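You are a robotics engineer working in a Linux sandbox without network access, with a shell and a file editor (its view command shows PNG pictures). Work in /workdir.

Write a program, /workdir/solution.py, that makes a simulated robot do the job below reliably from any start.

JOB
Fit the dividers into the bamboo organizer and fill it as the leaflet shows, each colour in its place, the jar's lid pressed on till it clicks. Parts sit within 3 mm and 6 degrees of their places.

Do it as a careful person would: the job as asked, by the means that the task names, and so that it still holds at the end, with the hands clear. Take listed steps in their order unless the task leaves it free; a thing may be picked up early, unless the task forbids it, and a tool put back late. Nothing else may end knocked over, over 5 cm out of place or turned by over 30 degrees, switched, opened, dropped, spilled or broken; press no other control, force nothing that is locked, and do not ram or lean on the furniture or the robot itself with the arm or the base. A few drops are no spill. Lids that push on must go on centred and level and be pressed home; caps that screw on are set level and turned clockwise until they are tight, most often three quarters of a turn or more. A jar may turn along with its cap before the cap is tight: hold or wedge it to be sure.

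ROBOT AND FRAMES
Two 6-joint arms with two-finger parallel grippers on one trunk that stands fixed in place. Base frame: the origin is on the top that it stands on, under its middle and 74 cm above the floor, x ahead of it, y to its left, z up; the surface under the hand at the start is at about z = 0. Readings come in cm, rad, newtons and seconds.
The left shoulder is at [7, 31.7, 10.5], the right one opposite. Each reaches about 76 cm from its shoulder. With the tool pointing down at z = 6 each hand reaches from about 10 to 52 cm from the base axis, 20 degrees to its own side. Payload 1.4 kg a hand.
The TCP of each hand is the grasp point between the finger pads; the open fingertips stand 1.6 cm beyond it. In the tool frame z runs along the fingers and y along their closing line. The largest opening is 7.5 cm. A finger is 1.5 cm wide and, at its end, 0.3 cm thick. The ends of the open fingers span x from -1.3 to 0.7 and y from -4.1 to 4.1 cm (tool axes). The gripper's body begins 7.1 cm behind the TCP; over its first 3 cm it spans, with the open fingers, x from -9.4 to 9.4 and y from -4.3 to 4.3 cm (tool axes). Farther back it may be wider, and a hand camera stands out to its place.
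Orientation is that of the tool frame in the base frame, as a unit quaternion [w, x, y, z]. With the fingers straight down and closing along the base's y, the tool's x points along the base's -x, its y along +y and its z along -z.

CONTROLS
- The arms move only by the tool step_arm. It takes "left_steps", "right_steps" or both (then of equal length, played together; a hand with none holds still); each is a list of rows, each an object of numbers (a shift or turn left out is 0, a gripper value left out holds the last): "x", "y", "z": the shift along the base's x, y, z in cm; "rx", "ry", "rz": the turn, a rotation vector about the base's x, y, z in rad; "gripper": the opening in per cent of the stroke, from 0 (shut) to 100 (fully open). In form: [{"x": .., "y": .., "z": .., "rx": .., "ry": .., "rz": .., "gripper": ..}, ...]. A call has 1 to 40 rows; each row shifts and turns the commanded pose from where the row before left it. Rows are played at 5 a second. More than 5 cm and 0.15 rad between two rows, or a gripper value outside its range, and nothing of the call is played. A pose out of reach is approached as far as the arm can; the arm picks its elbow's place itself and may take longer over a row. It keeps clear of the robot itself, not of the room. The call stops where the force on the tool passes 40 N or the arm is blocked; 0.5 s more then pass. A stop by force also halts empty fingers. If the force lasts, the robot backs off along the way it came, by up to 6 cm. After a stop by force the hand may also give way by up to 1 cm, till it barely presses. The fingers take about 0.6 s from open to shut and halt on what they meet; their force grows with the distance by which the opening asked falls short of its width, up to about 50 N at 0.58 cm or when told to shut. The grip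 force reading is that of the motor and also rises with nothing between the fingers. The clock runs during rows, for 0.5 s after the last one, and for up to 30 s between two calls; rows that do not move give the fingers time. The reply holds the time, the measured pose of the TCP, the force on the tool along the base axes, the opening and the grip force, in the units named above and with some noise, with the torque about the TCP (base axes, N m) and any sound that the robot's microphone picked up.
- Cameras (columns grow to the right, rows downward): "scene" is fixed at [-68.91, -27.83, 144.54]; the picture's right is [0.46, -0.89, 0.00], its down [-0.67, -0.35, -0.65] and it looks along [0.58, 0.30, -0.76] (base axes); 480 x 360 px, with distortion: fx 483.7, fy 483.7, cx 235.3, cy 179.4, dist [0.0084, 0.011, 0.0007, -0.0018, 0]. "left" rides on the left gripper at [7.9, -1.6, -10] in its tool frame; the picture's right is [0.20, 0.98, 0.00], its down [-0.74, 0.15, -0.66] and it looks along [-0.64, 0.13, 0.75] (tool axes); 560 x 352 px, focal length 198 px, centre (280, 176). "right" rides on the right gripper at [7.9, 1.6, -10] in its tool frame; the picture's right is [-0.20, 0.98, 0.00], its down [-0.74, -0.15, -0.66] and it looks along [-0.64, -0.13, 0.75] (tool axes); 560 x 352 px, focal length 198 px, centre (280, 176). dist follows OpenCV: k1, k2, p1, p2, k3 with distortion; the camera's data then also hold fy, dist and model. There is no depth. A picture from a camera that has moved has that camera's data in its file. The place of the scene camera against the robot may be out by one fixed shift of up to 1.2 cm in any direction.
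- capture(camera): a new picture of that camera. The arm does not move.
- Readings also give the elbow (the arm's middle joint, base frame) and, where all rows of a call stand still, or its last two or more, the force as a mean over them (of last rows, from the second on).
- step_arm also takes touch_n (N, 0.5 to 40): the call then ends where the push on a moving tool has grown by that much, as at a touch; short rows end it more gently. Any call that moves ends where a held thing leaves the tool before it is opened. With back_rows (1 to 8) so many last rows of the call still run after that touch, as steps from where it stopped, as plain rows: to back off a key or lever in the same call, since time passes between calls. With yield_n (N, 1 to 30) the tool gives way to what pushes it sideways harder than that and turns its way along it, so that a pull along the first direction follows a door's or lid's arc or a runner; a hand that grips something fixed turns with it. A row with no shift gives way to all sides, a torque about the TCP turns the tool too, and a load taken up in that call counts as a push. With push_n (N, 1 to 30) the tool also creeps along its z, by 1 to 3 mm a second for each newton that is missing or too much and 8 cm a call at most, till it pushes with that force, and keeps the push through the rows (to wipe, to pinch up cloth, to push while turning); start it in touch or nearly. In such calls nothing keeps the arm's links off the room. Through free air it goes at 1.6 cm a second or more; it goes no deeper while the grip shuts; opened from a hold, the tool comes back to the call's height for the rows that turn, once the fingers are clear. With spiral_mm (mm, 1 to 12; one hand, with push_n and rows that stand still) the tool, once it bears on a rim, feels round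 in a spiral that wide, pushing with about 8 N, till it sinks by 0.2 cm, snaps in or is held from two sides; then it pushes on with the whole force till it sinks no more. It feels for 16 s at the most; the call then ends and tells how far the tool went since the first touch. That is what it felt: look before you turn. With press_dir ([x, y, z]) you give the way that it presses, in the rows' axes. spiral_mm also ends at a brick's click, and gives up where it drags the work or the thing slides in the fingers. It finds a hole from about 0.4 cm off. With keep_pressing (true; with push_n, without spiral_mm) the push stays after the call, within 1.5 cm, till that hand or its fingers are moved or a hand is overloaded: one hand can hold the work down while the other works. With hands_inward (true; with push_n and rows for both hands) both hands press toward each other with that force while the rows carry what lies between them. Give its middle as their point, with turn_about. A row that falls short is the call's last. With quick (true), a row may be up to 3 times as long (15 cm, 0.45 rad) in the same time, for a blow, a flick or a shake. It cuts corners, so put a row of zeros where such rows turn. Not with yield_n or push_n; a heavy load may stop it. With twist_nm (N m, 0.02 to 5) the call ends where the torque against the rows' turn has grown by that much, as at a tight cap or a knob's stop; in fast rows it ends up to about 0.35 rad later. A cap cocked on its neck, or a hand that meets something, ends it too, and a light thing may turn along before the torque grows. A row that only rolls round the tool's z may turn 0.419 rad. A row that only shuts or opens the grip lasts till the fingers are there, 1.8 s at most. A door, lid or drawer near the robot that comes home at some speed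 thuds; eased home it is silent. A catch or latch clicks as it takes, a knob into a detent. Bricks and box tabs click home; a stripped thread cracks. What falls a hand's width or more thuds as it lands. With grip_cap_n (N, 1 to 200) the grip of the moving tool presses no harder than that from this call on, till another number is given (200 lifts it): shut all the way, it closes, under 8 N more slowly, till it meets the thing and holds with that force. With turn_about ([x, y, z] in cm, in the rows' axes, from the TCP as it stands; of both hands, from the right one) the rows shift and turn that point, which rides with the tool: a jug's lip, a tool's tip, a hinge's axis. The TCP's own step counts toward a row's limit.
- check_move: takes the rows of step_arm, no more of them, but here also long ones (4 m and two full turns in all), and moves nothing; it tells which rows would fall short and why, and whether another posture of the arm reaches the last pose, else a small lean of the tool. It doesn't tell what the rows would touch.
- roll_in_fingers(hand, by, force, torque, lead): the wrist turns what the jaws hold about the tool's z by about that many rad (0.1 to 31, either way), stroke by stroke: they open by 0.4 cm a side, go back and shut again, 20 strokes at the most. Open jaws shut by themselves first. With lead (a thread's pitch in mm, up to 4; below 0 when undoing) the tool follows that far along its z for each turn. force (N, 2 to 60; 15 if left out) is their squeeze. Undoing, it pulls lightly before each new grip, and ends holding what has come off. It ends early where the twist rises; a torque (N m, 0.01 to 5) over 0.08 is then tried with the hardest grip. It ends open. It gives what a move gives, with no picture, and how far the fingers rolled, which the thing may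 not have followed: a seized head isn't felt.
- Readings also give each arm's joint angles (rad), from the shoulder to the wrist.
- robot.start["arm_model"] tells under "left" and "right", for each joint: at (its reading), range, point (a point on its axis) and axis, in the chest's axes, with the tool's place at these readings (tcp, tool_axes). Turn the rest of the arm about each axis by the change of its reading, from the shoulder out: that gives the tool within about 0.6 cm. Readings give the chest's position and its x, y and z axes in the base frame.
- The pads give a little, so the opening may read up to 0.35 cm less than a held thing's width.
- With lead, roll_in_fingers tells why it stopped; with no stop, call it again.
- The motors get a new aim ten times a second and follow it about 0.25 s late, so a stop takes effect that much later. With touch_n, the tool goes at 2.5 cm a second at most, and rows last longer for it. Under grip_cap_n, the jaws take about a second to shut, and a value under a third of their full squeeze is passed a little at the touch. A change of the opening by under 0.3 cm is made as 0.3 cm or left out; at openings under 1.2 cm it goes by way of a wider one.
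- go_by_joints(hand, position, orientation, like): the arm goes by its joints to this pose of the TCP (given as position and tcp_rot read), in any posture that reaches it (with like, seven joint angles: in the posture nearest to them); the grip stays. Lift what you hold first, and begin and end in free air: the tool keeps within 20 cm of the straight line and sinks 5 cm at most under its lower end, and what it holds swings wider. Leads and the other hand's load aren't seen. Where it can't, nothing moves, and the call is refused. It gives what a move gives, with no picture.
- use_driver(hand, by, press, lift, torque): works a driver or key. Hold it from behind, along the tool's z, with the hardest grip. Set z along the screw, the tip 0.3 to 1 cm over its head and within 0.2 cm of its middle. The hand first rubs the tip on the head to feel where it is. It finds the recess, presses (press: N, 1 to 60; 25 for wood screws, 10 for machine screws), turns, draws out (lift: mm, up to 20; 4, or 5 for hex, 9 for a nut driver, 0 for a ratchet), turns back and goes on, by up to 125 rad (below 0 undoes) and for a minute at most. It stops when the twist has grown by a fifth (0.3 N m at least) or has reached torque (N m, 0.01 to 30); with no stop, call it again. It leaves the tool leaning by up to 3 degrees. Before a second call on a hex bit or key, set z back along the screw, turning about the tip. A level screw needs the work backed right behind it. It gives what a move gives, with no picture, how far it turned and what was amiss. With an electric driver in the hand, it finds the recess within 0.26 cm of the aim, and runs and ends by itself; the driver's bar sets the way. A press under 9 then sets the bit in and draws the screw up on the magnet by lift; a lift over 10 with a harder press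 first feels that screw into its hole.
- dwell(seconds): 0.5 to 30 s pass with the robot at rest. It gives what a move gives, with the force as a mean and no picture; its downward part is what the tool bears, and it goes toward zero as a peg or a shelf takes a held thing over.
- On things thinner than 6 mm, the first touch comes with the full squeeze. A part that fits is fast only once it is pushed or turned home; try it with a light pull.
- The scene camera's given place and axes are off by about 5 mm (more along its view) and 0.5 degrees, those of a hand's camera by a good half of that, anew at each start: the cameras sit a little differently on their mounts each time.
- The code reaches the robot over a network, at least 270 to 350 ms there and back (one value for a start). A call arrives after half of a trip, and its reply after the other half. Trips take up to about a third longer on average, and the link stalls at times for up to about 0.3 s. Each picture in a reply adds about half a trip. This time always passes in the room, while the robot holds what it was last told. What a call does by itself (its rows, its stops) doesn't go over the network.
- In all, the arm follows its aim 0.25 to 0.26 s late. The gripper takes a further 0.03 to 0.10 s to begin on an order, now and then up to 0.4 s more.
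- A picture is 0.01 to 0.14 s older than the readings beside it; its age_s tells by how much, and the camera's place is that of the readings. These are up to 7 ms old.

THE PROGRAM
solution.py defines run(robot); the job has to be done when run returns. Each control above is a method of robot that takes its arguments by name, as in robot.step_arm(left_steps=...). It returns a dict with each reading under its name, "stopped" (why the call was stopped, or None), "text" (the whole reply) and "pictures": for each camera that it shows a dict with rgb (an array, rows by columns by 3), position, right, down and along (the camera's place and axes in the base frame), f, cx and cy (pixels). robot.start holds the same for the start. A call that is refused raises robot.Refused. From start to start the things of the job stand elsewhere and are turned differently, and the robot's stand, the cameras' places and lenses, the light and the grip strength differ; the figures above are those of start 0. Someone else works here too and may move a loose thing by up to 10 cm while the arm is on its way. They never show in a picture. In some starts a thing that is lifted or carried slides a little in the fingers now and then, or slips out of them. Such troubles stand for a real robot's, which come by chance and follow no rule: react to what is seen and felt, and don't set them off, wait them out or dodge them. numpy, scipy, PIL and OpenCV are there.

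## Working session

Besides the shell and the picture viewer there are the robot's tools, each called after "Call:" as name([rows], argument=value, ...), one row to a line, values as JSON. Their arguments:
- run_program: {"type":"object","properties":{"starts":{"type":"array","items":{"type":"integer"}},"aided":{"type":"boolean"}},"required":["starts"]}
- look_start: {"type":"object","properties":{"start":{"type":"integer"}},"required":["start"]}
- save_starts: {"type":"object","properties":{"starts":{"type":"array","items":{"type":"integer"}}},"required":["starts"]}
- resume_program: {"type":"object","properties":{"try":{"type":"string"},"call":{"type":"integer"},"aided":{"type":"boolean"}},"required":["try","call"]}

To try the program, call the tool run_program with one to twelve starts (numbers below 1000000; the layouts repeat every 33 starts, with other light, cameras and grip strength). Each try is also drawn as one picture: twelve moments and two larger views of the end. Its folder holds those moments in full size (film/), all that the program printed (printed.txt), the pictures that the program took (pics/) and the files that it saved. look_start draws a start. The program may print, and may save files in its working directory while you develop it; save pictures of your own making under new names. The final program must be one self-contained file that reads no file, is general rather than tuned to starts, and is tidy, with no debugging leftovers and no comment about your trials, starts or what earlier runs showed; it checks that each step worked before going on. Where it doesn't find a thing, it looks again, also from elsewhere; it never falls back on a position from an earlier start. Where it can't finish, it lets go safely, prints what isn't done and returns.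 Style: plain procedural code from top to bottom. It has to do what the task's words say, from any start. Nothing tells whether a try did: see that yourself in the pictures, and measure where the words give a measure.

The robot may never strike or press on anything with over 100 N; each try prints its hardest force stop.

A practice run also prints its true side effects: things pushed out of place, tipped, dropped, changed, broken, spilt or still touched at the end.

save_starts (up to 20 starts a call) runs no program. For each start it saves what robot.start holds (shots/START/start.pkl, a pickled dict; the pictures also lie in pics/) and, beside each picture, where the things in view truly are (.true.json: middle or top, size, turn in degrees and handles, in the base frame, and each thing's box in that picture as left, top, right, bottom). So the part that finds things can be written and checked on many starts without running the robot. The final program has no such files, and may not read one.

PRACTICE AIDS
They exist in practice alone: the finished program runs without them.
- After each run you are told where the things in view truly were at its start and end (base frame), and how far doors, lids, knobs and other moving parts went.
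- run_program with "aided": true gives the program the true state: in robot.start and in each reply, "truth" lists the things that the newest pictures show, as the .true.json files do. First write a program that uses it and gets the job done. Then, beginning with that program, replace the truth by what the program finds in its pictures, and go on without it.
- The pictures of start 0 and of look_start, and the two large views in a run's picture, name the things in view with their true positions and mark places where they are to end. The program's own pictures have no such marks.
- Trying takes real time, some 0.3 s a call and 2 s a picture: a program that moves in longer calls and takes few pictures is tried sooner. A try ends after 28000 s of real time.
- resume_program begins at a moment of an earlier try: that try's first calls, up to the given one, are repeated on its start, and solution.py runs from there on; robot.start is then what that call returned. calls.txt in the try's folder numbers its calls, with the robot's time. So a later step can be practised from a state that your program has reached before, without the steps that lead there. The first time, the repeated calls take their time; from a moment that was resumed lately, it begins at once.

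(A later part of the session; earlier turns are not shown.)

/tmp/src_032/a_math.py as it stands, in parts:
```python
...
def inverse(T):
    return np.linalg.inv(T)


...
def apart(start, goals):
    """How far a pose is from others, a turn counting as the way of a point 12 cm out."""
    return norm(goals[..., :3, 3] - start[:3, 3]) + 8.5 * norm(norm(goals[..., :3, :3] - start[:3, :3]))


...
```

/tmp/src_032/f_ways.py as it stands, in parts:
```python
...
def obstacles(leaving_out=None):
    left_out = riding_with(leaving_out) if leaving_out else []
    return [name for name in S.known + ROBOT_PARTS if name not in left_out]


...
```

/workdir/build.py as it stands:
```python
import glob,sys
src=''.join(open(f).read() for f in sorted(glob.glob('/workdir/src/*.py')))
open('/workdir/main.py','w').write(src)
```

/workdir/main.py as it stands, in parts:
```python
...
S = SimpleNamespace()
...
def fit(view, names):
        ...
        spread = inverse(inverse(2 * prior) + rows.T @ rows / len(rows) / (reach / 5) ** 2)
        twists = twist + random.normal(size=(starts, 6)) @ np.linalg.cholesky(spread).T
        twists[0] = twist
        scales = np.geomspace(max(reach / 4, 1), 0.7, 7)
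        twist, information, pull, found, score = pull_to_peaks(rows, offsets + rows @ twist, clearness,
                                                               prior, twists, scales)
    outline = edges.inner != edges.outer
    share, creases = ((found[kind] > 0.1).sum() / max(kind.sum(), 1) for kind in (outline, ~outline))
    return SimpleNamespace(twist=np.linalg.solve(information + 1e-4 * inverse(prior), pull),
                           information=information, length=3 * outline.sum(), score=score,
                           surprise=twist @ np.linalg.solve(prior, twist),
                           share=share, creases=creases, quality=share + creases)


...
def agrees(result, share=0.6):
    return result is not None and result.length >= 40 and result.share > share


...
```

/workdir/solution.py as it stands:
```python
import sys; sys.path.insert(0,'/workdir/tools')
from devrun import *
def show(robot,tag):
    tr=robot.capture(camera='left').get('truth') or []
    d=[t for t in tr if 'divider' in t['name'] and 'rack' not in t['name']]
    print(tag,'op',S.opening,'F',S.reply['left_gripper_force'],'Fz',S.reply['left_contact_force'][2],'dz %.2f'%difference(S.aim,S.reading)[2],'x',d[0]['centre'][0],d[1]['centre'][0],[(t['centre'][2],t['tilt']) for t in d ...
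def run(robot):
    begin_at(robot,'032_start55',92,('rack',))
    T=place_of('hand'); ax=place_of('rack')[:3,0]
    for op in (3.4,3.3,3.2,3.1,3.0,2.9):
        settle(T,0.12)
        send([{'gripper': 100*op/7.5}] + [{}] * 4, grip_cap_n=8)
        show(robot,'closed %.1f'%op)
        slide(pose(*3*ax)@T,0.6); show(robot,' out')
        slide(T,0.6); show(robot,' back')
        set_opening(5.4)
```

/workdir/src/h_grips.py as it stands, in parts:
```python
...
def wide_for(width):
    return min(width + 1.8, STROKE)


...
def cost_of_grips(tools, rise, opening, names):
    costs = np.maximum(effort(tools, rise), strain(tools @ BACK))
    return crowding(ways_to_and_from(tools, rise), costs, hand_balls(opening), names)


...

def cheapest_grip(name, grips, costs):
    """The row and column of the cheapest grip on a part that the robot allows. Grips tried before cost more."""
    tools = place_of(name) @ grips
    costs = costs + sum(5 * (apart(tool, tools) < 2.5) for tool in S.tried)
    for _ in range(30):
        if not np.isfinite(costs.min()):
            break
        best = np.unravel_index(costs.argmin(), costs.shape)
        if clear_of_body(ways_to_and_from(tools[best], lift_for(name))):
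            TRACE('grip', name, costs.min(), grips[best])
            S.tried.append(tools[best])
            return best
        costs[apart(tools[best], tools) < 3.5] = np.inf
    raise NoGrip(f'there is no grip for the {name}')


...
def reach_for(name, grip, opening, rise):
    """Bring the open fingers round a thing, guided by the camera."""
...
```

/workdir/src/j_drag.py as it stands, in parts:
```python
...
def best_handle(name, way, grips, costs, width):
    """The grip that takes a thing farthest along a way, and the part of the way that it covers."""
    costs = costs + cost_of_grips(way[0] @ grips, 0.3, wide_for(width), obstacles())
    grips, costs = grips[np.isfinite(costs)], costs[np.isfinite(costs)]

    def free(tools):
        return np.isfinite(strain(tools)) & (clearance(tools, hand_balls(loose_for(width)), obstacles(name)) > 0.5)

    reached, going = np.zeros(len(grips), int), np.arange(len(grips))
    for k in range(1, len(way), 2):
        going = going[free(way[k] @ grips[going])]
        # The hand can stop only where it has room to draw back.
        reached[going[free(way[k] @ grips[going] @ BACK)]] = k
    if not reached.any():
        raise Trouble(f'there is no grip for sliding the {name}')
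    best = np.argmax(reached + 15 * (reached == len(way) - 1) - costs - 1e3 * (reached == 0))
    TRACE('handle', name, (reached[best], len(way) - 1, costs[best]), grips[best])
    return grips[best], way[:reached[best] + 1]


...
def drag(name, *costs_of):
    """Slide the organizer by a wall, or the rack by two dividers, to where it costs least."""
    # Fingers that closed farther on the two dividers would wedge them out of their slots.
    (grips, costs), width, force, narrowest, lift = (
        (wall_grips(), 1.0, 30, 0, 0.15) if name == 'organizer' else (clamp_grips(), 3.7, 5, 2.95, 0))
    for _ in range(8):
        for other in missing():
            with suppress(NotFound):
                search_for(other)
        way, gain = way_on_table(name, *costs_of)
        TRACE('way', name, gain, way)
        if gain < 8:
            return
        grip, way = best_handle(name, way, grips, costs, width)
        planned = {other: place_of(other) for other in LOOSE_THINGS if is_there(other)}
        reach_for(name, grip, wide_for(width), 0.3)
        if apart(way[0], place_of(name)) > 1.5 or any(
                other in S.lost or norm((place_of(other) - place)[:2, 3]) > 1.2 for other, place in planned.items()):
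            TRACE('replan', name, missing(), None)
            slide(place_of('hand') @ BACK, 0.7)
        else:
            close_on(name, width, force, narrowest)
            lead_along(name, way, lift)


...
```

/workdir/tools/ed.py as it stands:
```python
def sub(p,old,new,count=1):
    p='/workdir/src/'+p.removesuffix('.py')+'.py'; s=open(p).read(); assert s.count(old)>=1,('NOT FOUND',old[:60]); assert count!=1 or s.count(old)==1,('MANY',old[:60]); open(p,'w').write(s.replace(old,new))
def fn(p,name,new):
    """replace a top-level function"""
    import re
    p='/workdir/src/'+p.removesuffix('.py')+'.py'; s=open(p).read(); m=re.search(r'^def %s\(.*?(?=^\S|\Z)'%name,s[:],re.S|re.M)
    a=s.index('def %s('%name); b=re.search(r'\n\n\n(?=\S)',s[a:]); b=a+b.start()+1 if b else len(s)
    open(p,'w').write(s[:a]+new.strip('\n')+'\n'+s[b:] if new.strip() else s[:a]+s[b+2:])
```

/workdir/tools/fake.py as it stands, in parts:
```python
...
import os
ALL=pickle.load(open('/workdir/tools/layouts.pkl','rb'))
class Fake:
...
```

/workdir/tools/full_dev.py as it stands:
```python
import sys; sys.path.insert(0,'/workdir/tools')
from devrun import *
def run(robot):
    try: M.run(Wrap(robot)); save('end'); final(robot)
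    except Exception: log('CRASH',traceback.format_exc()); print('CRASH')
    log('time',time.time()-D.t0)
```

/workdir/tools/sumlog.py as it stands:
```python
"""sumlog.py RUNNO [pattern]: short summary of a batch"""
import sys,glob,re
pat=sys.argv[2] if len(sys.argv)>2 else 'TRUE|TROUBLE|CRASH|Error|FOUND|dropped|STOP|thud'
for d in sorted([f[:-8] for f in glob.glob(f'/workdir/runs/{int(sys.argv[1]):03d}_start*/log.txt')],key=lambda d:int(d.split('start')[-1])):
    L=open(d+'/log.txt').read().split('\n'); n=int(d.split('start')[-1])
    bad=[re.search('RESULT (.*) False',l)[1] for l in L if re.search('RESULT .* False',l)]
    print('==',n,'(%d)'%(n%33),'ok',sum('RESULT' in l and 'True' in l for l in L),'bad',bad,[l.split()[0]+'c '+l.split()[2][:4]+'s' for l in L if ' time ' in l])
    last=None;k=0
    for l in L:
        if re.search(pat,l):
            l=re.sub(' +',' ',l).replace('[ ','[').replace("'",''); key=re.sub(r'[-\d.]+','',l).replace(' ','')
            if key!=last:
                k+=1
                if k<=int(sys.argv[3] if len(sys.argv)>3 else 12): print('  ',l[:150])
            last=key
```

```bash
cd /workdir; export OMP_NUM_THREADS=1 OPENBLAS_NUM_THREADS=1; cat > /tmp/e2.py <<'EOF'
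import sys; sys.path.insert(0,'/workdir/tools')
from ed import *
sub('d_vision','''    return SimpleNamespace(twist=np.linalg.solve(information + 1e-4 * inverse(prior), pull),
                           information=information, length=3 * outline.sum(), score=score,
                           surprise=twist @ np.linalg.solve(prior, twist),
                           share=share, creases=creases, quality=share + creases)''','''    # In dim light only part of the rack's thin dividers shows, so strong evidence counts extra there.
    trust = share + 0.12 * (names[0] == 'rack' and score > 25)
    return SimpleNamespace(twist=np.linalg.solve(information + 1e-4 * inverse(prior), pull),
                           information=information, length=3 * outline.sum(), score=score,
                           surprise=twist @ np.linalg.solve(prior, twist),
                           share=share, creases=creases, quality=share + creases, trust=trust)''')
sub('e_seeing','result.length >= 40 and result.share > share','result.length >= 40 and result.trust > share')
sub('h_grips','''def cheapest_grip(name, grips, costs):''','''def cost_of_repeating(tools):
    return sum(5 * (apart(tool, tools) < 2.5) for tool in S.tried)


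def cheapest_grip(name, grips, costs):''')
sub('h_grips','''costs + sum(5 * (apart(tool, tools) < 2.5) for tool in S.tried)
    for _''','''costs + cost_of_repeating(tools)
    for _''')
sub('j_drag','''    costs = costs + cost_of_grips(way[0] @ grips, 0.3, wide_for(width), obstacles())
''','''    costs = costs + cost_of_grips(way[0] @ grips, 0.3, wide_for(width), obstacles()) + cost_of_repeating(way[0] @ grips)
''')
sub('j_drag','''        reach_for(name, grip, wide_for(width), 0.3)
''','''        S.tried.append(way[0] @ grip)
        reach_for(name, grip, wide_for(width), 0.3)
        S.tried.pop()
''')
EOF
python3 /tmp/e2.py; python3 build.py; cd tools; time python3 fake.py 2>&1 | tail -40
```

```text
0 [org 21/21 c0 t0] !!! the fingers missed the organizer 3s
1 [org 27/27 c0 t0] !!! the fingers missed the organizer 3s
2 [org 37/37 c2 t16] !!! the fingers missed the organizer 2s
3 [org 23/23 c1 t16] !!! the fingers missed the organizer 3s
4 [org 17/17 c1 t16] !!! the fingers missed the organizer 2s
5 [org 29/29 c1 t0] !!! the fingers missed the organizer 3s
6 [org 25/25 c0 t0] !!! the fingers missed the organizer 3s
7 [org 21/21 c0 t0] !!! the fingers missed the organizer 3s
8 [org 31/41 c1 t32] !!! the fingers missed the organizer 2s
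9 [org 21/21 c0 t0] !!! the fingers missed the organizer 3s
10 [org 39/39 c1 t16] !!! the fingers missed the organizer 3s
11 [org 19/19 c0 t0] !!! the fingers missed the organizer 3s
12 [org 23/23 c0 t0] !!! the fingers missed the organizer 3s
13 [org 21/21 c0 t0] !!! the fingers missed the organizer 2s
14 [org 39/39 c3 t16] !!! the fingers missed the organizer 2s
15 [org 21/21 c0 t0] !!! the fingers missed the organizer 3s
16 [org 35/35 c2 t16] !!! the fingers missed the organizer 2s
17 [org 31/31 c0 t0] !!! the fingers missed the organizer 3s
18 [org 27/27 c0 t0] !!! the fingers missed the organizer 3s
19 [org 33/33 c4 t32] !!! the fingers missed the organizer 2s
20 [org 27/27 c0 t0] !!! the fingers missed the organizer 3s
21 [org 25/25 c0 t0] !!! the fingers missed the organizer 3s
22 [org 17/17 c1 t0] !!! the fingers missed the organizer 2s
23 [org 19/19 c0 t0] !!! the fingers missed the organizer 3s
24 [org 33/33 c0 t0] !!! the fingers missed the organizer 3s
25 [org 19/19 c0 t0] !!! the fingers missed the organizer 3s
26 [org 23/23 c0 t0] !!! the fingers missed the organizer 3s
27 [org 23/23 c0 t0] !!! the fingers missed the organizer 3s
28 [org 25/25 c0 t0] !!! the fingers missed the organizer 3s
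29 [org 23/23 c0 t0] !!! the fingers missed the organizer 3s
30 [org 25/25 c0 t0] !!! the fingers missed the organizer 3s
31 [org 25/25 c0 t0] !!! the fingers missed the organizer 3s
32 [org 29/29 c0 t0] !!! the fingers missed the organizer 3s
Traceback (most recent call last):
  File "/workdir/tools/fake.py", line 49, in <module>
    cv2.imwrite('/workdir/v/a.png',sheet(ims,7))
                                   ~~~~~^^^^^^^
  File "/workdir/tools/mont.py", line 3, in sheet
    h=max(i.shape[0] for i in ims); w=max(i.shape[1] for i in ims)
ValueError: max() iterable argument is empty
real	1m36.462s
user	1m29.802s
sys	0m6.568s
```

```bash
cd /workdir; cat tools/fake.py
```

```text
from lab import *
import os
ALL=pickle.load(open('/workdir/tools/layouts.pkl','rb'))
class Fake:
    def __init__(s,start): s.start=start; s.T=read_pose(start); s.op=7.5; s.t=0; s.n=0
    def step_arm(s,left_steps,**k):
        s.n+=1
        for r in left_steps:
            st=np.array([r.get(a,0) for a in('x','y','z','rx','ry','rz')]); assert norm(st[:3])<5 and norm(st[3:])<0.15,st
            s.T=shifted(s.T,st); s.t+=.2
            if 'gripper' in r: s.op=r['gripper']*.075 or s.width
        return dict(left_position=s.T[:3,3],left_tcp_rot=np.roll(Rotation.from_matrix(s.T[:3,:3]).as_quat(),1),left_opening=s.op,left_contact_force=[0,0,0],left_gripper_force=0,stopped=None,text='click',t=s.t)
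    def check_move(s,**k): return {'text':'every row is in reach'}
def setup(n,noise=0,seed=0):
    start=pickle.load(open(f'/workdir/shots/{n}/start.pkl','rb')); T=ALL[n]; rng=np.random.default_rng(seed)
    start_estimates(start); S.robot=Fake(start); S.aim=S.reading; S.held=None; S.heard=''
    for k in LOOSE_THINGS+['leaflet']:
        e=rng.normal(size=3)*noise*(4 if k=='leaflet' else 1)
        set_frame(k,None,T[k]@pose(e[0],e[1],0,e[2]*.02),EXACT); S.known.append(k)
    S.known+=DIVIDERS; S.table=known_table()
M.look=lambda *a:SimpleNamespace(seen=set(S.known))
oc=M.close_on
def co(name,grip,width,*a): S.robot.width=width; oc(name,grip,width,*a)
M.close_on=co
def pol(T):
    o=T[:2,3]-ARM_BASE; az=np.arctan2(o[1],o[0]); return 'r%.0f az%.0f h%.0f'%(norm(o),az/DEG,wrap(yaw_of(T)+np.pi-az)/DEG)
def tilt(G): return np.arctan2(G[:2,2]@-G[:2,0],-G[2,2]*norm(G[:2,0]))/DEG
msg=[]
def tr(k,name,a,b):
    if k=='grip': msg.append('%s%.1f'%(name[:2],a))
    if k=='handle': msg.append('[%s %d/%d c%.0f t%.0f]'%(name[:3],*a,tilt(b)))
M.TRACE=tr
def state(): return {k:place_of(k) for k in S.known if k not in DIVIDERS or 1}
if __name__=='__main__':
  ims=[]
  for n in map(int,sys.argv[1:]) if sys.argv[1:] else range(33):
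    setup(n,float(os.environ.get('N',0)),int(os.environ.get('SEED',0))); msg.clear(); t0=time.time()
    try:
        travel(around(27,0,17,.4))
        M.arrange()
        for k,c in (('organizer',cost_of_filling),('rack',cost_of_emptying)): msg.append(pol(place_of(k))+' c%.0f'%c(place_of(k)[None])[0])
        ims.append(topview(state(),2.2,label=str(n),extra=[(carry(ALL[n][k],SHAPES[k].middle+SHAPES[k].half*np.array([[1,1,0],[1,-1,0],[-1,-1,0],[-1,1,0]])),(0,255,0)) for k in('organizer','rack')]))
        for k in PARTS:
            try: choose_grip(k)
            except Trouble: msg.append('!way '+k); M.make_way_for(k); msg.append(pol(place_of('organizer'))); choose_grip(k)
            set_frame(k,PARTS[k].home,PARTS[k].place,EXACT)
    except Trouble as e: msg.append('!!! '+str(e))
    print(n,' '.join(m for m in msg if m[0]=='[' or m[0]=='!' or ' ' in m or float(m[2:])>4),'%.0fs'%(time.time()-t0),flush=True)
  cv2.imwrite('/workdir/v/a.png',sheet(ims,7))
```

```bash
cd /workdir/tools; export OMP_NUM_THREADS=1 OPENBLAS_NUM_THREADS=1; sed -i 's/^def co(name,grip,width,\*a): S.robot.width=width; oc(name,grip,width,\*a)/def co(name,width,*a): S.robot.width=width; oc(name,width,*a)/' fake.py; nproc; time python3 fake.py 2>&1 | tail -40; cd ..; cp tools/full_dev.py solution.py
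```

```text
1
0 [org 21/21 c0 t0] r32 az-10 h-6 c9 r46 az21 h43 c0 li7.5 10s
1 [org 27/27 c0 t0] [rac 3/3 c2 t25] r38 az-16 h-18 c18 r53 az10 h23 c0 se5.0 li7.4 11s
2 [org 37/37 c2 t16] [rac 21/21 c6 t56] r43 az-32 h-55 c34 r56 az-6 h-2 c0 fi4.6 fi4.4 se4.3 st4.2 li7.5 9s
3 [org 23/23 c1 t16] [rac 29/29 c6 t56] r44 az-30 h-37 c31 r56 az-6 h-5 c0 li7.6 10s
4 [org 17/17 c1 t16] [rac 27/27 c8 t56] r38 az-31 h-25 c25 r56 az-14 h-2 c0 li7.5 10s
5 [org 29/29 c1 t0] [rac 17/31 c13 t56] [rac 15/15 c4 t50] r44 az-10 h-24 c35 r56 az-33 h-5 c0 fi4.4 li7.5 11s
6 [org 25/25 c0 t0] [rac 5/5 c3 t36] r35 az-13 h-16 c25 r55 az11 h11 c0 li7.4 12s
7 [org 21/21 c0 t0] r32 az-9 h-12 c13 r52 az20 h20 c0 li7.5 10s
8 [org 31/41 c1 t32] [org 9/9 c1 t16] [rac 23/33 c18 t56] [rac 11/11 c3 t44] r46 az-13 h-58 c48 r56 az-35 h-2 c0 sh4.9 st5.9 li7.6 12s
9 [org 21/21 c0 t0] [rac 5/5 c2 t25] r31 az-12 h-6 c10 r49 az12 h43 c0 li7.9 12s
10 [org 39/39 c1 t16] [rac 19/27 c6 t56] [rac 9/9 c3 t36] r34 az-4 h-45 c22 r56 az-13 h7 c0 fi4.2 se4.2 li7.5 10s
11 [org 19/19 c0 t0] r33 az-12 h-9 c12 r50 az22 h-4 c0 te5.0 li7.5 9s
12 [org 23/23 c0 t0] [rac 5/5 c3 t36] r32 az-5 h-16 c24 r54 az17 h14 c0 ye6.2 li7.5 11s
13 [org 21/21 c0 t0] [rac 19/19 c11 t36] r31 az-9 h-13 c15 r53 az5 h24 c0 li7.5 9s
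14 [org 39/39 c3 t16] [rac 21/29 c17 t56] [rac 9/9 c3 t44] r45 az-9 h-52 c38 r56 az-30 h0 c0 st4.3 li7.6 10s
15 [org 21/21 c0 t0] [rac 9/9 c3 t36] r32 az-6 h-14 c7 r48 az17 h41 c0 li7.4 12s
16 [org 35/35 c2 t16] [rac 15/29 c8 t56] [rac 15/15 c4 t36] r41 az-7 h-57 c29 r56 az-24 h-1 c0 fi4.2 se4.2 sh4.1 li7.7 9s
17 [org 31/31 c0 t0] [rac 5/5 c3 t36] r33 az-10 h-16 c24 r54 az16 h10 c0 bl5.7 li7.6 11s
18 [org 27/27 c0 t0] r33 az-13 h-14 c10 r49 az26 h33 c0 ye4.5 li7.4 9s
19 [org 33/33 c4 t32] [rac 33/33 c8 t56] r48 az-32 h-51 c45 r55 az-7 h-8 c0 sh5.3 st5.1 li7.6 9s
20 [org 27/27 c0 t0] [rac 7/7 c3 t36] r34 az-10 h-17 c13 r52 az15 h21 c0 te4.6 ye5.9 li7.5 11s
21 [org 25/25 c0 t0] r33 az-5 h-16 c23 r54 az21 h2 c0 li7.6 8s
22 [org 17/17 c1 t0] [rac 29/29 c14 t56] r43 az-33 h-28 c31 r56 az-11 h1 c0 li7.6 9s
23 [org 19/19 c0 t0] r31 az-8 h-13 c17 r51 az19 h3 c0 ye10.4 li7.6 9s
24 [org 33/33 c0 t0] [rac 5/5 c2 t25] r33 az-12 h-16 c13 r52 az12 h21 c0 li7.6 11s
25 [org 19/19 c0 t0] r33 az-13 h-11 c18 r51 az25 h27 c0 te5.6 li7.6 10s
26 [org 23/23 c0 t0] [rac 5/5 c3 t25] r33 az-5 h-14 c12 r52 az17 h22 c0 li7.5 11s
27 [org 23/23 c0 t0] [rac 9/9 c3 t44] r34 az-9 h-15 c18 r52 az17 h29 c0 li7.5 12s
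28 [org 25/25 c0 t0] [rac 5/5 c2 t25] r32 az-9 h-11 c16 r53 az10 h21 c0 te6.9 li7.5 11s
29 [org 23/23 c0 t0] r31 az-10 h-0 c8 r48 az19 h49 c3 li7.6 9s
30 [org 25/25 c0 t0] r30 az-8 h-13 c18 r52 az14 h12 c0 li7.9 9s
31 [org 25/25 c0 t0] [rac 5/5 c3 t25] r35 az-9 h-13 c13 r52 az13 h22 c0 se4.2 li7.4 12s
32 [org 29/29 c0 t0] [rac 11/11 c4 t36] r34 az-12 h-18 c9 r49 az11 h38 c0 li7.4 12s
real	5m39.852s
user	5m19.252s
sys	0m20.178s
```

Call:
run_program(starts=[55,113,37,68,66,39], aided=true)

```text
start 55: the program ran to its end; ended at 1521 s after 967 calls; force stops 0; side effects: none; picture: runs/037_start55/film.png
truly, at the start (base frame, cm): bamboo organizer middle [51.3, 7.0, 2.3], turned 171.0 degrees; long divider middle [78.4, 3.9, 2.5], turned -166.0 degrees; long divider middle [77.6, 7.2, 2.5], turned -166.0 degrees; cross divider middle [76.8, 10.5, 2.5], turned -166.0 degrees; cross divider middle [76.0, 13.8, 2.5], turned -166.0 degrees; short divider middle [75.2, 17.1, 2.5], turned -166.0 degrees; red nail polish middle [38.0, 22.7, 4.0], turned -173.0 degrees; teal nail polish middle [29.6, 19.4, 4.0], turned -163.0 degrees; yellow nail polish middle [19.4, 19.1, 4.0], turned -156.0 degrees; blue nail polish middle [12.3, 17.1, 4.0], turned 169.0 degrees; lipstick stand middle [31.0, -2.4, 2.7], turned -160.0 degrees; pink lipstick middle [47.2, -7.8, 3.6], turned -144.0 degrees; orange lipstick middle [27.9, 12.9, 3.6], turned -167.0 degrees; purple lipstick middle [19.0, 10.4, 3.6], turned -145.0 degrees; cotton swab jar middle [14.5, 3.3, 3.5], turned 177.0 degrees; jar lid middle [17.1, -14.4, 0.7], turned 178.0 degrees
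truly, at the end (base frame, cm): bamboo organizer middle [47.7, 26.6, 2.3], turned 126.0 degrees; long divider middle [46.5, 25.8, 2.5], turned 126.0 degrees; long divider middle [50.0, 28.3, 2.5], turned 126.0 degrees; cross divider middle [48.5, 25.4, 2.5], turned -144.0 degrees; cross divider middle [51.1, 21.9, 2.5], turned -144.0 degrees; short divider middle [43.1, 28.7, 2.5], turned -144.0 degrees; red nail polish middle [56.5, 23.2, 4.5], turned -176.0 degrees; teal nail polish middle [54.0, 26.7, 4.5], turned -140.0 degrees; yellow nail polish middle [53.0, 20.5, 4.5], turned -154.0 degrees; blue nail polish middle [50.4, 24.1, 4.5], turned -164.0 degrees; lipstick stand middle [49.2, 33.1, 3.2], turned 126.0 degrees; pink lipstick middle [51.2, 30.4, 6.9], turned -135.0 degrees; orange lipstick middle [49.2, 33.0, 6.9], turned -143.0 degrees; purple lipstick middle [47.3, 35.8, 6.9], turned -135.0 degrees; cotton swab jar middle [39.8, 29.9, 4.0], turned -146.0 degrees; jar lid middle [39.8, 29.9, 7.4], turned -149.0 degrees
All parts are in place.

start 113: the program ran to its end; ended at 1443 s after 971 calls; force stops 0; side effects: none; picture: runs/037_start113/film.png
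truly, at the start (base frame, cm): bamboo organizer middle [45.8, 4.0, 2.3], turned 175.0 degrees; long divider middle [76.9, -2.7, 2.5], turned -164.0 degrees; long divider middle [76.0, 0.5, 2.5], turned -164.0 degrees; cross divider middle [75.1, 3.8, 2.5], turned -164.0 degrees; cross divider middle [74.1, 7.1, 2.5], turned -164.0 degrees; short divider middle [73.2, 10.4, 2.5], turned -164.0 degrees; red nail polish middle [32.1, 26.5, 4.0], turned -171.0 degrees; teal nail polish middle [30.4, 16.9, 4.0], turned 179.0 degrees; yellow nail polish middle [21.6, 19.3, 4.0], turned 179.0 degrees; blue nail polish middle [15.5, 18.0, 4.0], turned -168.0 degrees; lipstick stand middle [25.7, -0.6, 2.7], turned -172.0 degrees; pink lipstick middle [41.6, 18.1, 3.6], turned 172.0 degrees; orange lipstick middle [36.1, 20.0, 3.6], turned 159.0 degrees; purple lipstick middle [23.6, 13.1, 3.6], turned -142.0 degrees; cotton swab jar middle [9.8, 8.9, 3.5], turned -176.0 degrees; jar lid middle [17.3, 9.9, 0.7], turned 168.0 degrees
truly, at the end (base frame, cm): bamboo organizer middle [50.6, 22.5, 2.3], turned 136.0 degrees; long divider middle [49.6, 21.5, 2.5], turned 136.0 degrees; long divider middle [52.7, 24.6, 2.5], turned 136.0 degrees; cross divider middle [51.7, 21.5, 2.5], turned -134.0 degrees; cross divider middle [54.8, 18.5, 2.5], turned -134.0 degrees; short divider middle [45.7, 23.8, 2.5], turned -133.0 degrees; red nail polish middle [59.8, 20.6, 4.5], turned -140.0 degrees; teal nail polish middle [56.7, 23.8, 4.5], turned -166.0 degrees; yellow nail polish middle [56.9, 17.5, 4.5], turned -132.0 degrees; blue nail polish middle [53.7, 20.5, 4.5], turned -165.0 degrees; lipstick stand middle [51.1, 29.1, 3.2], turned 136.0 degrees; pink lipstick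 middle [53.6, 26.8, 6.9], turned 154.0 degrees; orange lipstick middle [51.1, 29.2, 6.9], turned 126.0 degrees; purple lipstick middle [48.6, 31.5, 6.9], turned -130.0 degrees; cotton swab jar middle [42.1, 24.5, 4.0], turned -172.0 degrees; jar lid middle [42.1, 24.5, 7.4], turned 169.0 degrees
All parts are in place.

start 37: the program ran to its end; ended at 1368 s after 952 calls; force stops 0; side effects: none; picture: runs/037_start37/film.png
truly, at the start (base frame, cm): bamboo organizer middle [45.5, 9.2, 2.3], turned 173.0 degrees; long divider middle [73.6, -1.6, 2.5], turned 175.0 degrees; long divider middle [73.9, 1.8, 2.5], turned 175.0 degrees; cross divider middle [74.1, 5.1, 2.5], turned 175.0 degrees; cross divider middle [74.4, 8.5, 2.5], turned 175.0 degrees; short divider middle [74.7, 11.9, 2.5], turned 175.0 degrees; red nail polish middle [34.9, 27.2, 4.0], turned 178.0 degrees; teal nail polish middle [28.5, 25.1, 4.0], turned -154.0 degrees; yellow nail polish middle [20.5, 23.9, 4.0], turned -143.0 degrees; blue nail polish middle [13.3, 15.8, 4.0], turned -178.0 degrees; lipstick stand middle [25.7, 3.4, 2.7], turned -176.0 degrees; pink lipstick middle [28.9, 18.9, 3.6], turned -158.0 degrees; orange lipstick middle [23.9, 14.5, 3.6], turned 167.0 degrees; purple lipstick middle [24.9, 10.2, 3.6], turned 179.0 degrees; cotton swab jar middle [7.6, 8.9, 3.5], turned -158.0 degrees; jar lid middle [22.8, -7.7, 0.7], turned -164.0 degrees
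truly, at the end (base frame, cm): bamboo organizer middle [39.7, 8.5, 2.3], turned 118.0 degrees; long divider middle [38.5, 7.8, 2.5], turned 118.0 degrees; long divider middle [42.3, 9.9, 2.5], turned 118.0 degrees; cross divider middle [40.4, 7.3, 2.5], turned -152.0 degrees; cross divider middle [42.4, 3.4, 2.5], turned -152.0 degrees; short divider middle [35.5, 11.2, 2.5], turned -152.0 degrees; red nail polish middle [48.1, 3.8, 4.5], turned 163.0 degrees; teal nail polish middle [46.0, 7.8, 4.5], turned -165.0 degrees; yellow nail polish middle [44.0, 1.8, 4.5], turned -169.0 degrees; blue nail polish middle [42.2, 5.7, 4.5], turned 178.0 degrees; lipstick stand middle [42.3, 14.8, 3.2], turned 118.0 degrees; pink lipstick middle [43.9, 11.8, 6.9], turned -161.0 degrees; orange lipstick middle [42.3, 14.8, 6.9], turned -172.0 degrees; purple lipstick middle [40.7, 17.9, 6.9], turned 168.0 degrees; cotton swab jar middle [32.5, 12.8, 4.0], turned -108.0 degrees; jar lid middle [32.5, 12.8, 7.4], turned -165.0 degrees
All parts are in place.

start 68: the program ran to its end; ended at 1631 s after 1096 calls; force stops 0; side effects: none; picture: runs/037_start68/film.png
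truly, at the start (base frame, cm): bamboo organizer middle [49.8, 7.1, 2.3], turned -171.0 degrees; long divider middle [75.2, 5.8, 2.5], turned -157.0 degrees; long divider middle [73.8, 8.9, 2.5], turned -157.0 degrees; cross divider middle [72.5, 12.0, 2.5], turned -157.0 degrees; cross divider middle [71.2, 15.2, 2.5], turned -157.0 degrees; short divider middle [69.9, 18.3, 2.5], turned -157.0 degrees; red nail polish middle [45.0, 22.2, 4.0], turned 173.0 degrees; teal nail polish middle [32.1, 14.7, 4.0], turned 151.0 degrees; yellow nail polish middle [17.9, 16.7, 4.0], turned -179.0 degrees; blue nail polish middle [9.7, 13.8, 4.0], turned -180.0 degrees; lipstick stand middle [28.6, -5.5, 2.7], turned -170.0 degrees; pink lipstick middle [32.3, 1.1, 3.6], turned -171.0 degrees; orange lipstick middle [41.6, -5.2, 3.6], turned 180.0 degrees; purple lipstick middle [26.2, 0.4, 3.6], turned -175.0 degrees; cotton swab jar middle [15.3, 2.6, 3.5], turned 172.0 degrees; jar lid middle [14.4, -7.9, 0.7], turned -170.0 degrees
truly, at the end (base frame, cm): bamboo organizer middle [44.2, 7.3, 2.3], turned 128.0 degrees; long divider middle [43.2, 6.4, 2.5], turned 128.0 degrees; long divider middle [46.6, 9.1, 2.5], turned 128.0 degrees; cross divider middle [45.1, 6.2, 2.5], turned -142.0 degrees; cross divider middle [47.8, 2.7, 2.5], turned -142.0 degrees; short divider middle [39.7, 9.2, 2.5], turned -142.0 degrees; red nail polish middle [53.2, 4.2, 4.5], turned 170.0 degrees; teal nail polish middle [50.6, 7.7, 4.5], turned 156.0 degrees; yellow nail polish middle [49.8, 1.5, 4.5], turned -127.0 degrees; blue nail polish middle [47.1, 4.8, 4.5], turned -173.0 degrees; lipstick stand middle [45.6, 13.8, 3.2], turned 128.0 degrees; pink lipstick middle [47.8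, 11.2, 6.9], turned -174.0 degrees; orange lipstick middle [45.5, 13.8, 6.9], turned 129.0 degrees; purple lipstick middle [43.6, 16.5, 6.9], turned 161.0 degrees; cotton swab jar middle [36.2, 10.3, 4.0], turned 172.0 degrees; jar lid middle [36.2, 10.3, 7.4], turned -144.0 degrees
All parts are in place.

start 66: the program ran to its end; ended at 1676 s after 1087 calls; force stops 0; side effects: none; picture: runs/037_start66/film.png
truly, at the start (base frame, cm): bamboo organizer middle [37.6, 23.8, 2.3], turned -140.0 degrees; long divider middle [54.5, 43.6, 2.5], turned -116.0 degrees; long divider middle [51.4, 45.1, 2.5], turned -116.0 degrees; cross divider middle [48.4, 46.6, 2.5], turned -116.0 degrees; cross divider middle [45.3, 48.2, 2.5], turned -116.0 degrees; short divider middle [42.3, 49.7, 2.5], turned -116.0 degrees; red nail polish middle [23.8, 16.1, 4.0], turned -125.0 degrees; teal nail polish middle [16.8, 20.5, 4.0], turned -149.0 degrees; yellow nail polish middle [16.3, 12.1, 4.0], turned -99.0 degrees; blue nail polish middle [5.7, 14.2, 4.0], turned -109.0 degrees; lipstick stand middle [34.3, -2.1, 2.7], turned -130.0 degrees; pink lipstick middle [30.7, 9.7, 3.6], turned -105.0 degrees; orange lipstick middle [33.2, 4.3, 3.6], turned -163.0 degrees; purple lipstick middle [24.0, 9.4, 3.6], turned -108.0 degrees; cotton swab jar middle [14.4, -2.9, 3.5], turned -101.0 degrees; jar lid middle [25.6, -10.8, 0.7], turned -157.0 degrees
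truly, at the end (base frame, cm): bamboo organizer middle [36.7, 24.5, 2.3], turned 161.0 degrees; long divider middle [36.2, 23.1, 2.5], turned 161.0 degrees; long divider middle [37.8, 27.2, 2.5], turned 161.0 degrees; cross divider middle [38.0, 23.9, 2.5], turned -109.0 degrees; cross divider middle [42.2, 22.5, 2.5], turned -109.0 degrees; short divider middle [31.8, 23.6, 2.5], turned -109.0 degrees; red nail polish middle [46.1, 26.8, 4.5], turned -119.0 degrees; teal nail polish middle [41.7, 28.2, 4.5], turned -145.0 degrees; yellow nail polish middle [44.6, 22.7, 4.5], turned -93.0 degrees; blue nail polish middle [40.4, 24.0, 4.5], turned -77.0 degrees; lipstick stand middle [34.2, 30.8, 3.2], turned -19.0 degrees; pink lipstick middle [37.5, 29.6, 6.9], turned -104.0 degrees; orange lipstick middle [34.3, 30.9, 6.9], turned -174.0 degrees; purple lipstick middle [31.0, 32.0, 6.9], turned -117.0 degrees; cotton swab jar middle [28.3, 22.7, 4.0], turned -85.0 degrees; jar lid middle [28.3, 22.7, 7.4], turned -142.0 degrees
All parts are in place.

start 39: the program ran to its end; ended at 1313 s after 853 calls; force stops 0; side effects: none; picture: runs/037_start39/film.png
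truly, at the start (base frame, cm): bamboo organizer middle [43.9, 21.1, 2.3], turned -140.0 degrees; long divider middle [64.7, 35.1, 2.5], turned -146.0 degrees; long divider middle [62.8, 37.9, 2.5], turned -146.0 degrees; cross divider middle [60.9, 40.7, 2.5], turned -146.0 degrees; cross divider middle [59.0, 43.6, 2.5], turned -146.0 degrees; short divider middle [57.1, 46.4, 2.5], turned -146.0 degrees; red nail polish middle [21.9, 30.2, 4.0], turned -173.0 degrees; teal nail polish middle [21.1, 16.8, 4.0], turned -158.0 degrees; yellow nail polish middle [8.5, 14.1, 4.0], turned -100.0 degrees; blue nail polish middle [4.0, 10.0, 4.0], turned -141.0 degrees; lipstick stand middle [27.9, 4.5, 2.7], turned -140.0 degrees; pink lipstick middle [29.9, 14.0, 3.6], turned -135.0 degrees; orange lipstick middle [37.6, 5.1, 3.6], turned -131.0 degrees; purple lipstick middle [25.1, 8.8, 3.6], turned -125.0 degrees; cotton swab jar middle [15.4, -2.3, 3.5], turned -146.0 degrees; jar lid middle [17.7, 7.7, 0.7], turned -128.0 degrees
truly, at the end (base frame, cm): bamboo organizer middle [38.2, 27.2, 2.3], turned 154.0 degrees; long divider middle [37.5, 25.9, 2.5], turned 154.0 degrees; long divider middle [39.5, 29.9, 2.5], turned 154.0 degrees; cross divider middle [39.4, 26.6, 2.5], turned -116.0 degrees; cross divider middle [43.4, 24.6, 2.5], turned -116.0 degrees; short divider middle [33.2, 26.9, 2.5], turned -116.0 degrees; red nail polish middle [47.5, 28.3, 4.5], turned 172.0 degrees; teal nail polish middle [43.7, 30.4, 4.5], turned -153.0 degrees; yellow nail polish middle [45.8, 24.5, 4.5], turned -81.0 degrees; blue nail polish middle [41.8, 26.3, 4.5], turned -133.0 degrees; lipstick stand middle [36.5, 33.9, 3.2], turned 154.0 degrees; pink lipstick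 middle [39.6, 32.4, 6.9], turned -140.0 degrees; orange lipstick middle [36.5, 34.0, 6.9], turned -119.0 degrees; purple lipstick middle [33.5, 35.4, 6.9], turned -60.0 degrees; cotton swab jar middle [29.9, 26.5, 4.0], turned -145.0 degrees; jar lid middle [29.9, 26.5, 7.4], turned -115.0 degrees
All parts are in place.
```

```bash
cd /workdir; python3 tools/sumlog.py 037 'TRUE|TROUBLE|CRASH|Error|FOUND|dropped|STOP|thud|caught|FINAL|replan|closed rack' 30 | cut -c1-220; cd tools; python3 acc.py 037 | tail -20
```

```text
== 37 (4) ok 17 bad [] ['951c 1316s']
    52 TRUE moved bamboo organizer [45.5 9.2 2.3] -> [39.8 8.4 2.3] tilt 0
    64 closed rack 3.02 17.3
    105 caught first long divider [-0.45 -0.17 3.16 -0. 0.1 0.01] None
    149 TRUE inhand first long divider [0.14 0.92 0.2 ] tilt 6 (6) op 0.29
    149 caught first long divider [0.57 -0.35 3.02 0. -0.08 0.01] None
    437 TRUE inhand red polish [0.58 0.42 0.54] tilt 1 (0) op 1.65
    951 FINAL
== 39 (6) ok 17 bad [] ['852c 1221s']
    52 TRUE moved bamboo organizer [43.9 21.1 2.3] -> [40.6 21.7 2.3] tilt 0
    66 closed rack 3.36 4.6
    95 TRUE moved bamboo organizer [40.6 21.7 2.3] -> [38.3 27.7 2.3] tilt 0
    95 FOUND organizer [40.61 21.68 0. ] -> [38.34 27.79 -0. ]
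    852 FINAL ora:0.20/0.0/0 jar:0.20/-0.0/0 lid:0.20/0.0/0
== 55 (22) ok 17 bad [] ['966c 1389s']
    55 TRUE moved bamboo organizer [51.3 7. 2.3] -> [47.9 26.5 2.3] tilt 0
    74 closed rack 3.19 8.9
    188 caught second long divider [-0.28 0.1 3.64 -0. 0.04 -0.01] None
    384 TRUE inhand red polish [-0.46 -0.14 0.38] tilt 2 (1) op 1.66
    966 FINAL ora:0.25/0.0/0
== 66 (0) ok 17 bad [] ['1086c 1580s']
    51 TRUE moved bamboo organizer [37.6 23.8 2.3] -> [36.9 24.7 2.3] tilt 0
    90 caught first long divider [-0.32 -0.18 3.26 0. 0.08 0.01] None
    130 TRUE inhand first long divider [-0.06 -0.15 0.14] tilt 5 (4) op 0.32
    130 caught first long divider [-0.42 -0.25 3.19 -0. 0.12 0.01] None
    154 TRUE inhand first long divider [-0.25 -0.1 0.19] tilt 5 (5) op 0.32
    154 caught first long divider [0.57 0.02 3.05 0. -0.08 0.01] None
    176 TRUE inhand first long divider [0.15 -0.24 0.01] tilt 5 (4) op 0.32
    176 caught first long divider [-0.33 -0.35 3.16 0. 0.09 0.01] None
    194 TRUE inhand first long divider [0.18 -0.31 -0.15] tilt 7 (6) op 0.32
    194 caught first long divider [-0.29 -0.06 3. 0. 0.11 0.01] None
    199 TRUE inhand first long divider [-0.3 -0.28 -0.4 ] tilt 0 (-0) op 0.31
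    219 caught first long divider [-0.22 0.18 3. 0. 0.09 0.01] None
    220 TROUBLE first long divider the first long divider does not go in at [put_in]
    239 TRUE inhand first long divider [0.24 -0.28 -0.13] tilt 7 (6) op 0.31
    246 caught first long divider [-0.05 0.03 2.15 0. 0.01 0. ] None
    248 TRUE inhand first long divider [0.38 -0.48 -0.26] tilt 12 (12) op 0.31
    312 TRUE inhand second long divider [0.08 -0.18 0.04] tilt 6 (5) op 0.31
    312 caught second long divider [-0.37 -0.12 3.03 0. 0.1 0.01] None
   1086 FINAL
== 68 (2) ok 18 bad [] ['1095c 1529s']
    54 TRUE moved bamboo organizer [49.8 7.1 2.3] -> [45.6 6.4 2.3] tilt 0
    66 closed rack 2.94 8.0
    110 TRUE inhand first long divider [-0.6 -0.55 -2.24] tilt 0 (-1) op 0.31
    203 TRUE inhand first cross divider [-0.84 -0.75 -2.02] tilt 0 (-0) op 0.3
    203 TROUBLE first cross divider the first cross divider cannot be put in as it is held at [put_in, choose_turn]
    212 TRUE inhand first cross divider [-0.73 -0.66 -1.95] tilt 0 (-0) op 0.3
    780 TRUE inhand orange lipstick [-0.46 2.27 0.56] tilt 5 (3) op 1.89
    785 TRUE moved bamboo organizer [45.3 6.3 2.3] -> [44.5 6.8 2.3] tilt 0
    785 TRUE inhand orange lipstick [-0.47 2.13 0.42] tilt 7 (6) op 1.89
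   1095 FINAL ora:0.19/0.0/0
== 113 (14) ok 18 bad [] ['970c 1340s']
    55 TRUE moved bamboo organizer [45.8 4. 2.3] -> [51. 22.4 2.3] tilt 0
    71 TROUBLE arrange the grip on the rack does not suit any more at [arrange, drag, reach_for]
    92 closed rack 3.16 5.9
    970 FINAL sta:0.20/0.0/0 jar:0.21/-0.0/0 lid:0.21/0.0/0
red polish     placed true [ 0.02 -0.  ] est [0.08 0.01] | end true [0.08 0.08] est [0.08 0.01]
teal polish    placed true [-0.02  0.04] est [-0.04 -0.05] | end true [-0.02  0.04] est [-0.04 -0.05]
yellow polish  placed true [-0.11  0.02] est [-0.01  0.04] | end true [-0.05  0.1 ] est [-0.01  0.04]
blue polish    placed true [-0.07  0.  ] est [-0.02 -0.07] | end true [-0.01  0.09] est [-0.02 -0.07]
stand          placed true [0.12 0.19] est [-0.03  0.05] | end true [-0.02  0.17] est [-0.03  0.05]
jar            placed true [0.01 0.05] est [-0.12  0.07] | end true [0.01 0.05] est [-0.16  0.13]
== s/037_start66
red polish     placed true [-0.04 -0.  ] est [ 0.05 -0.12] | end true [-0.14 -0.04] est [ 0.05 -0.12]
teal polish    placed true [ 0.11 -0.02] est [0.17 0.  ] | end true [0.08 0.07] est [0.17 0.  ]
yellow polish  placed true [-0.06 -0.07] est [ 0.04 -0.14] | end true [-0.06 -0.07] est [ 0.04 -0.14]
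blue polish    placed true [-0.06  0.07] est [-0.02 -0.02] | end true [-0.06  0.07] est [-0.02 -0.02]
stand          placed true [ 0.05 -0.04] est [0.04 0.05] | end true [0.01 0.06] est [0.04 0.05]
jar            placed true [-0.01 -0.09] est [0.12 0.03] | end true [ 0.12 -0.15] est [ 0.09 -0.16]
== s/037_start68
red polish     placed true [ 0.09 -0.  ] est [ 0.06 -0.01] | end true [ 0.1  -0.05] est [ 0.07 -0.  ]
teal polish    placed true [ 0.01 -0.1 ] est [ 0.04 -0.04] | end true [ 0.05 -0.15] est [ 0.04 -0.04]
yellow polish  placed true [ 0.1  -0.02] est [ 0.1  -0.01] | end true [ 0.06 -0.1 ] est [ 0.1  -0.01]
blue polish    placed true [-0.14 -0.  ] est [-0.06  0.01] | end true [-0.08 -0.01] est [-0.06  0.02]
stand          placed true [0.03 0.02] est [-0.04  0.07] | end true [-0.06  0.03] est [-0.04  0.07]
jar            placed true [-0.21 -0.04] est [0.08 0.07] | end true [-0.15  0.04] est [-0.12  0.05]
```

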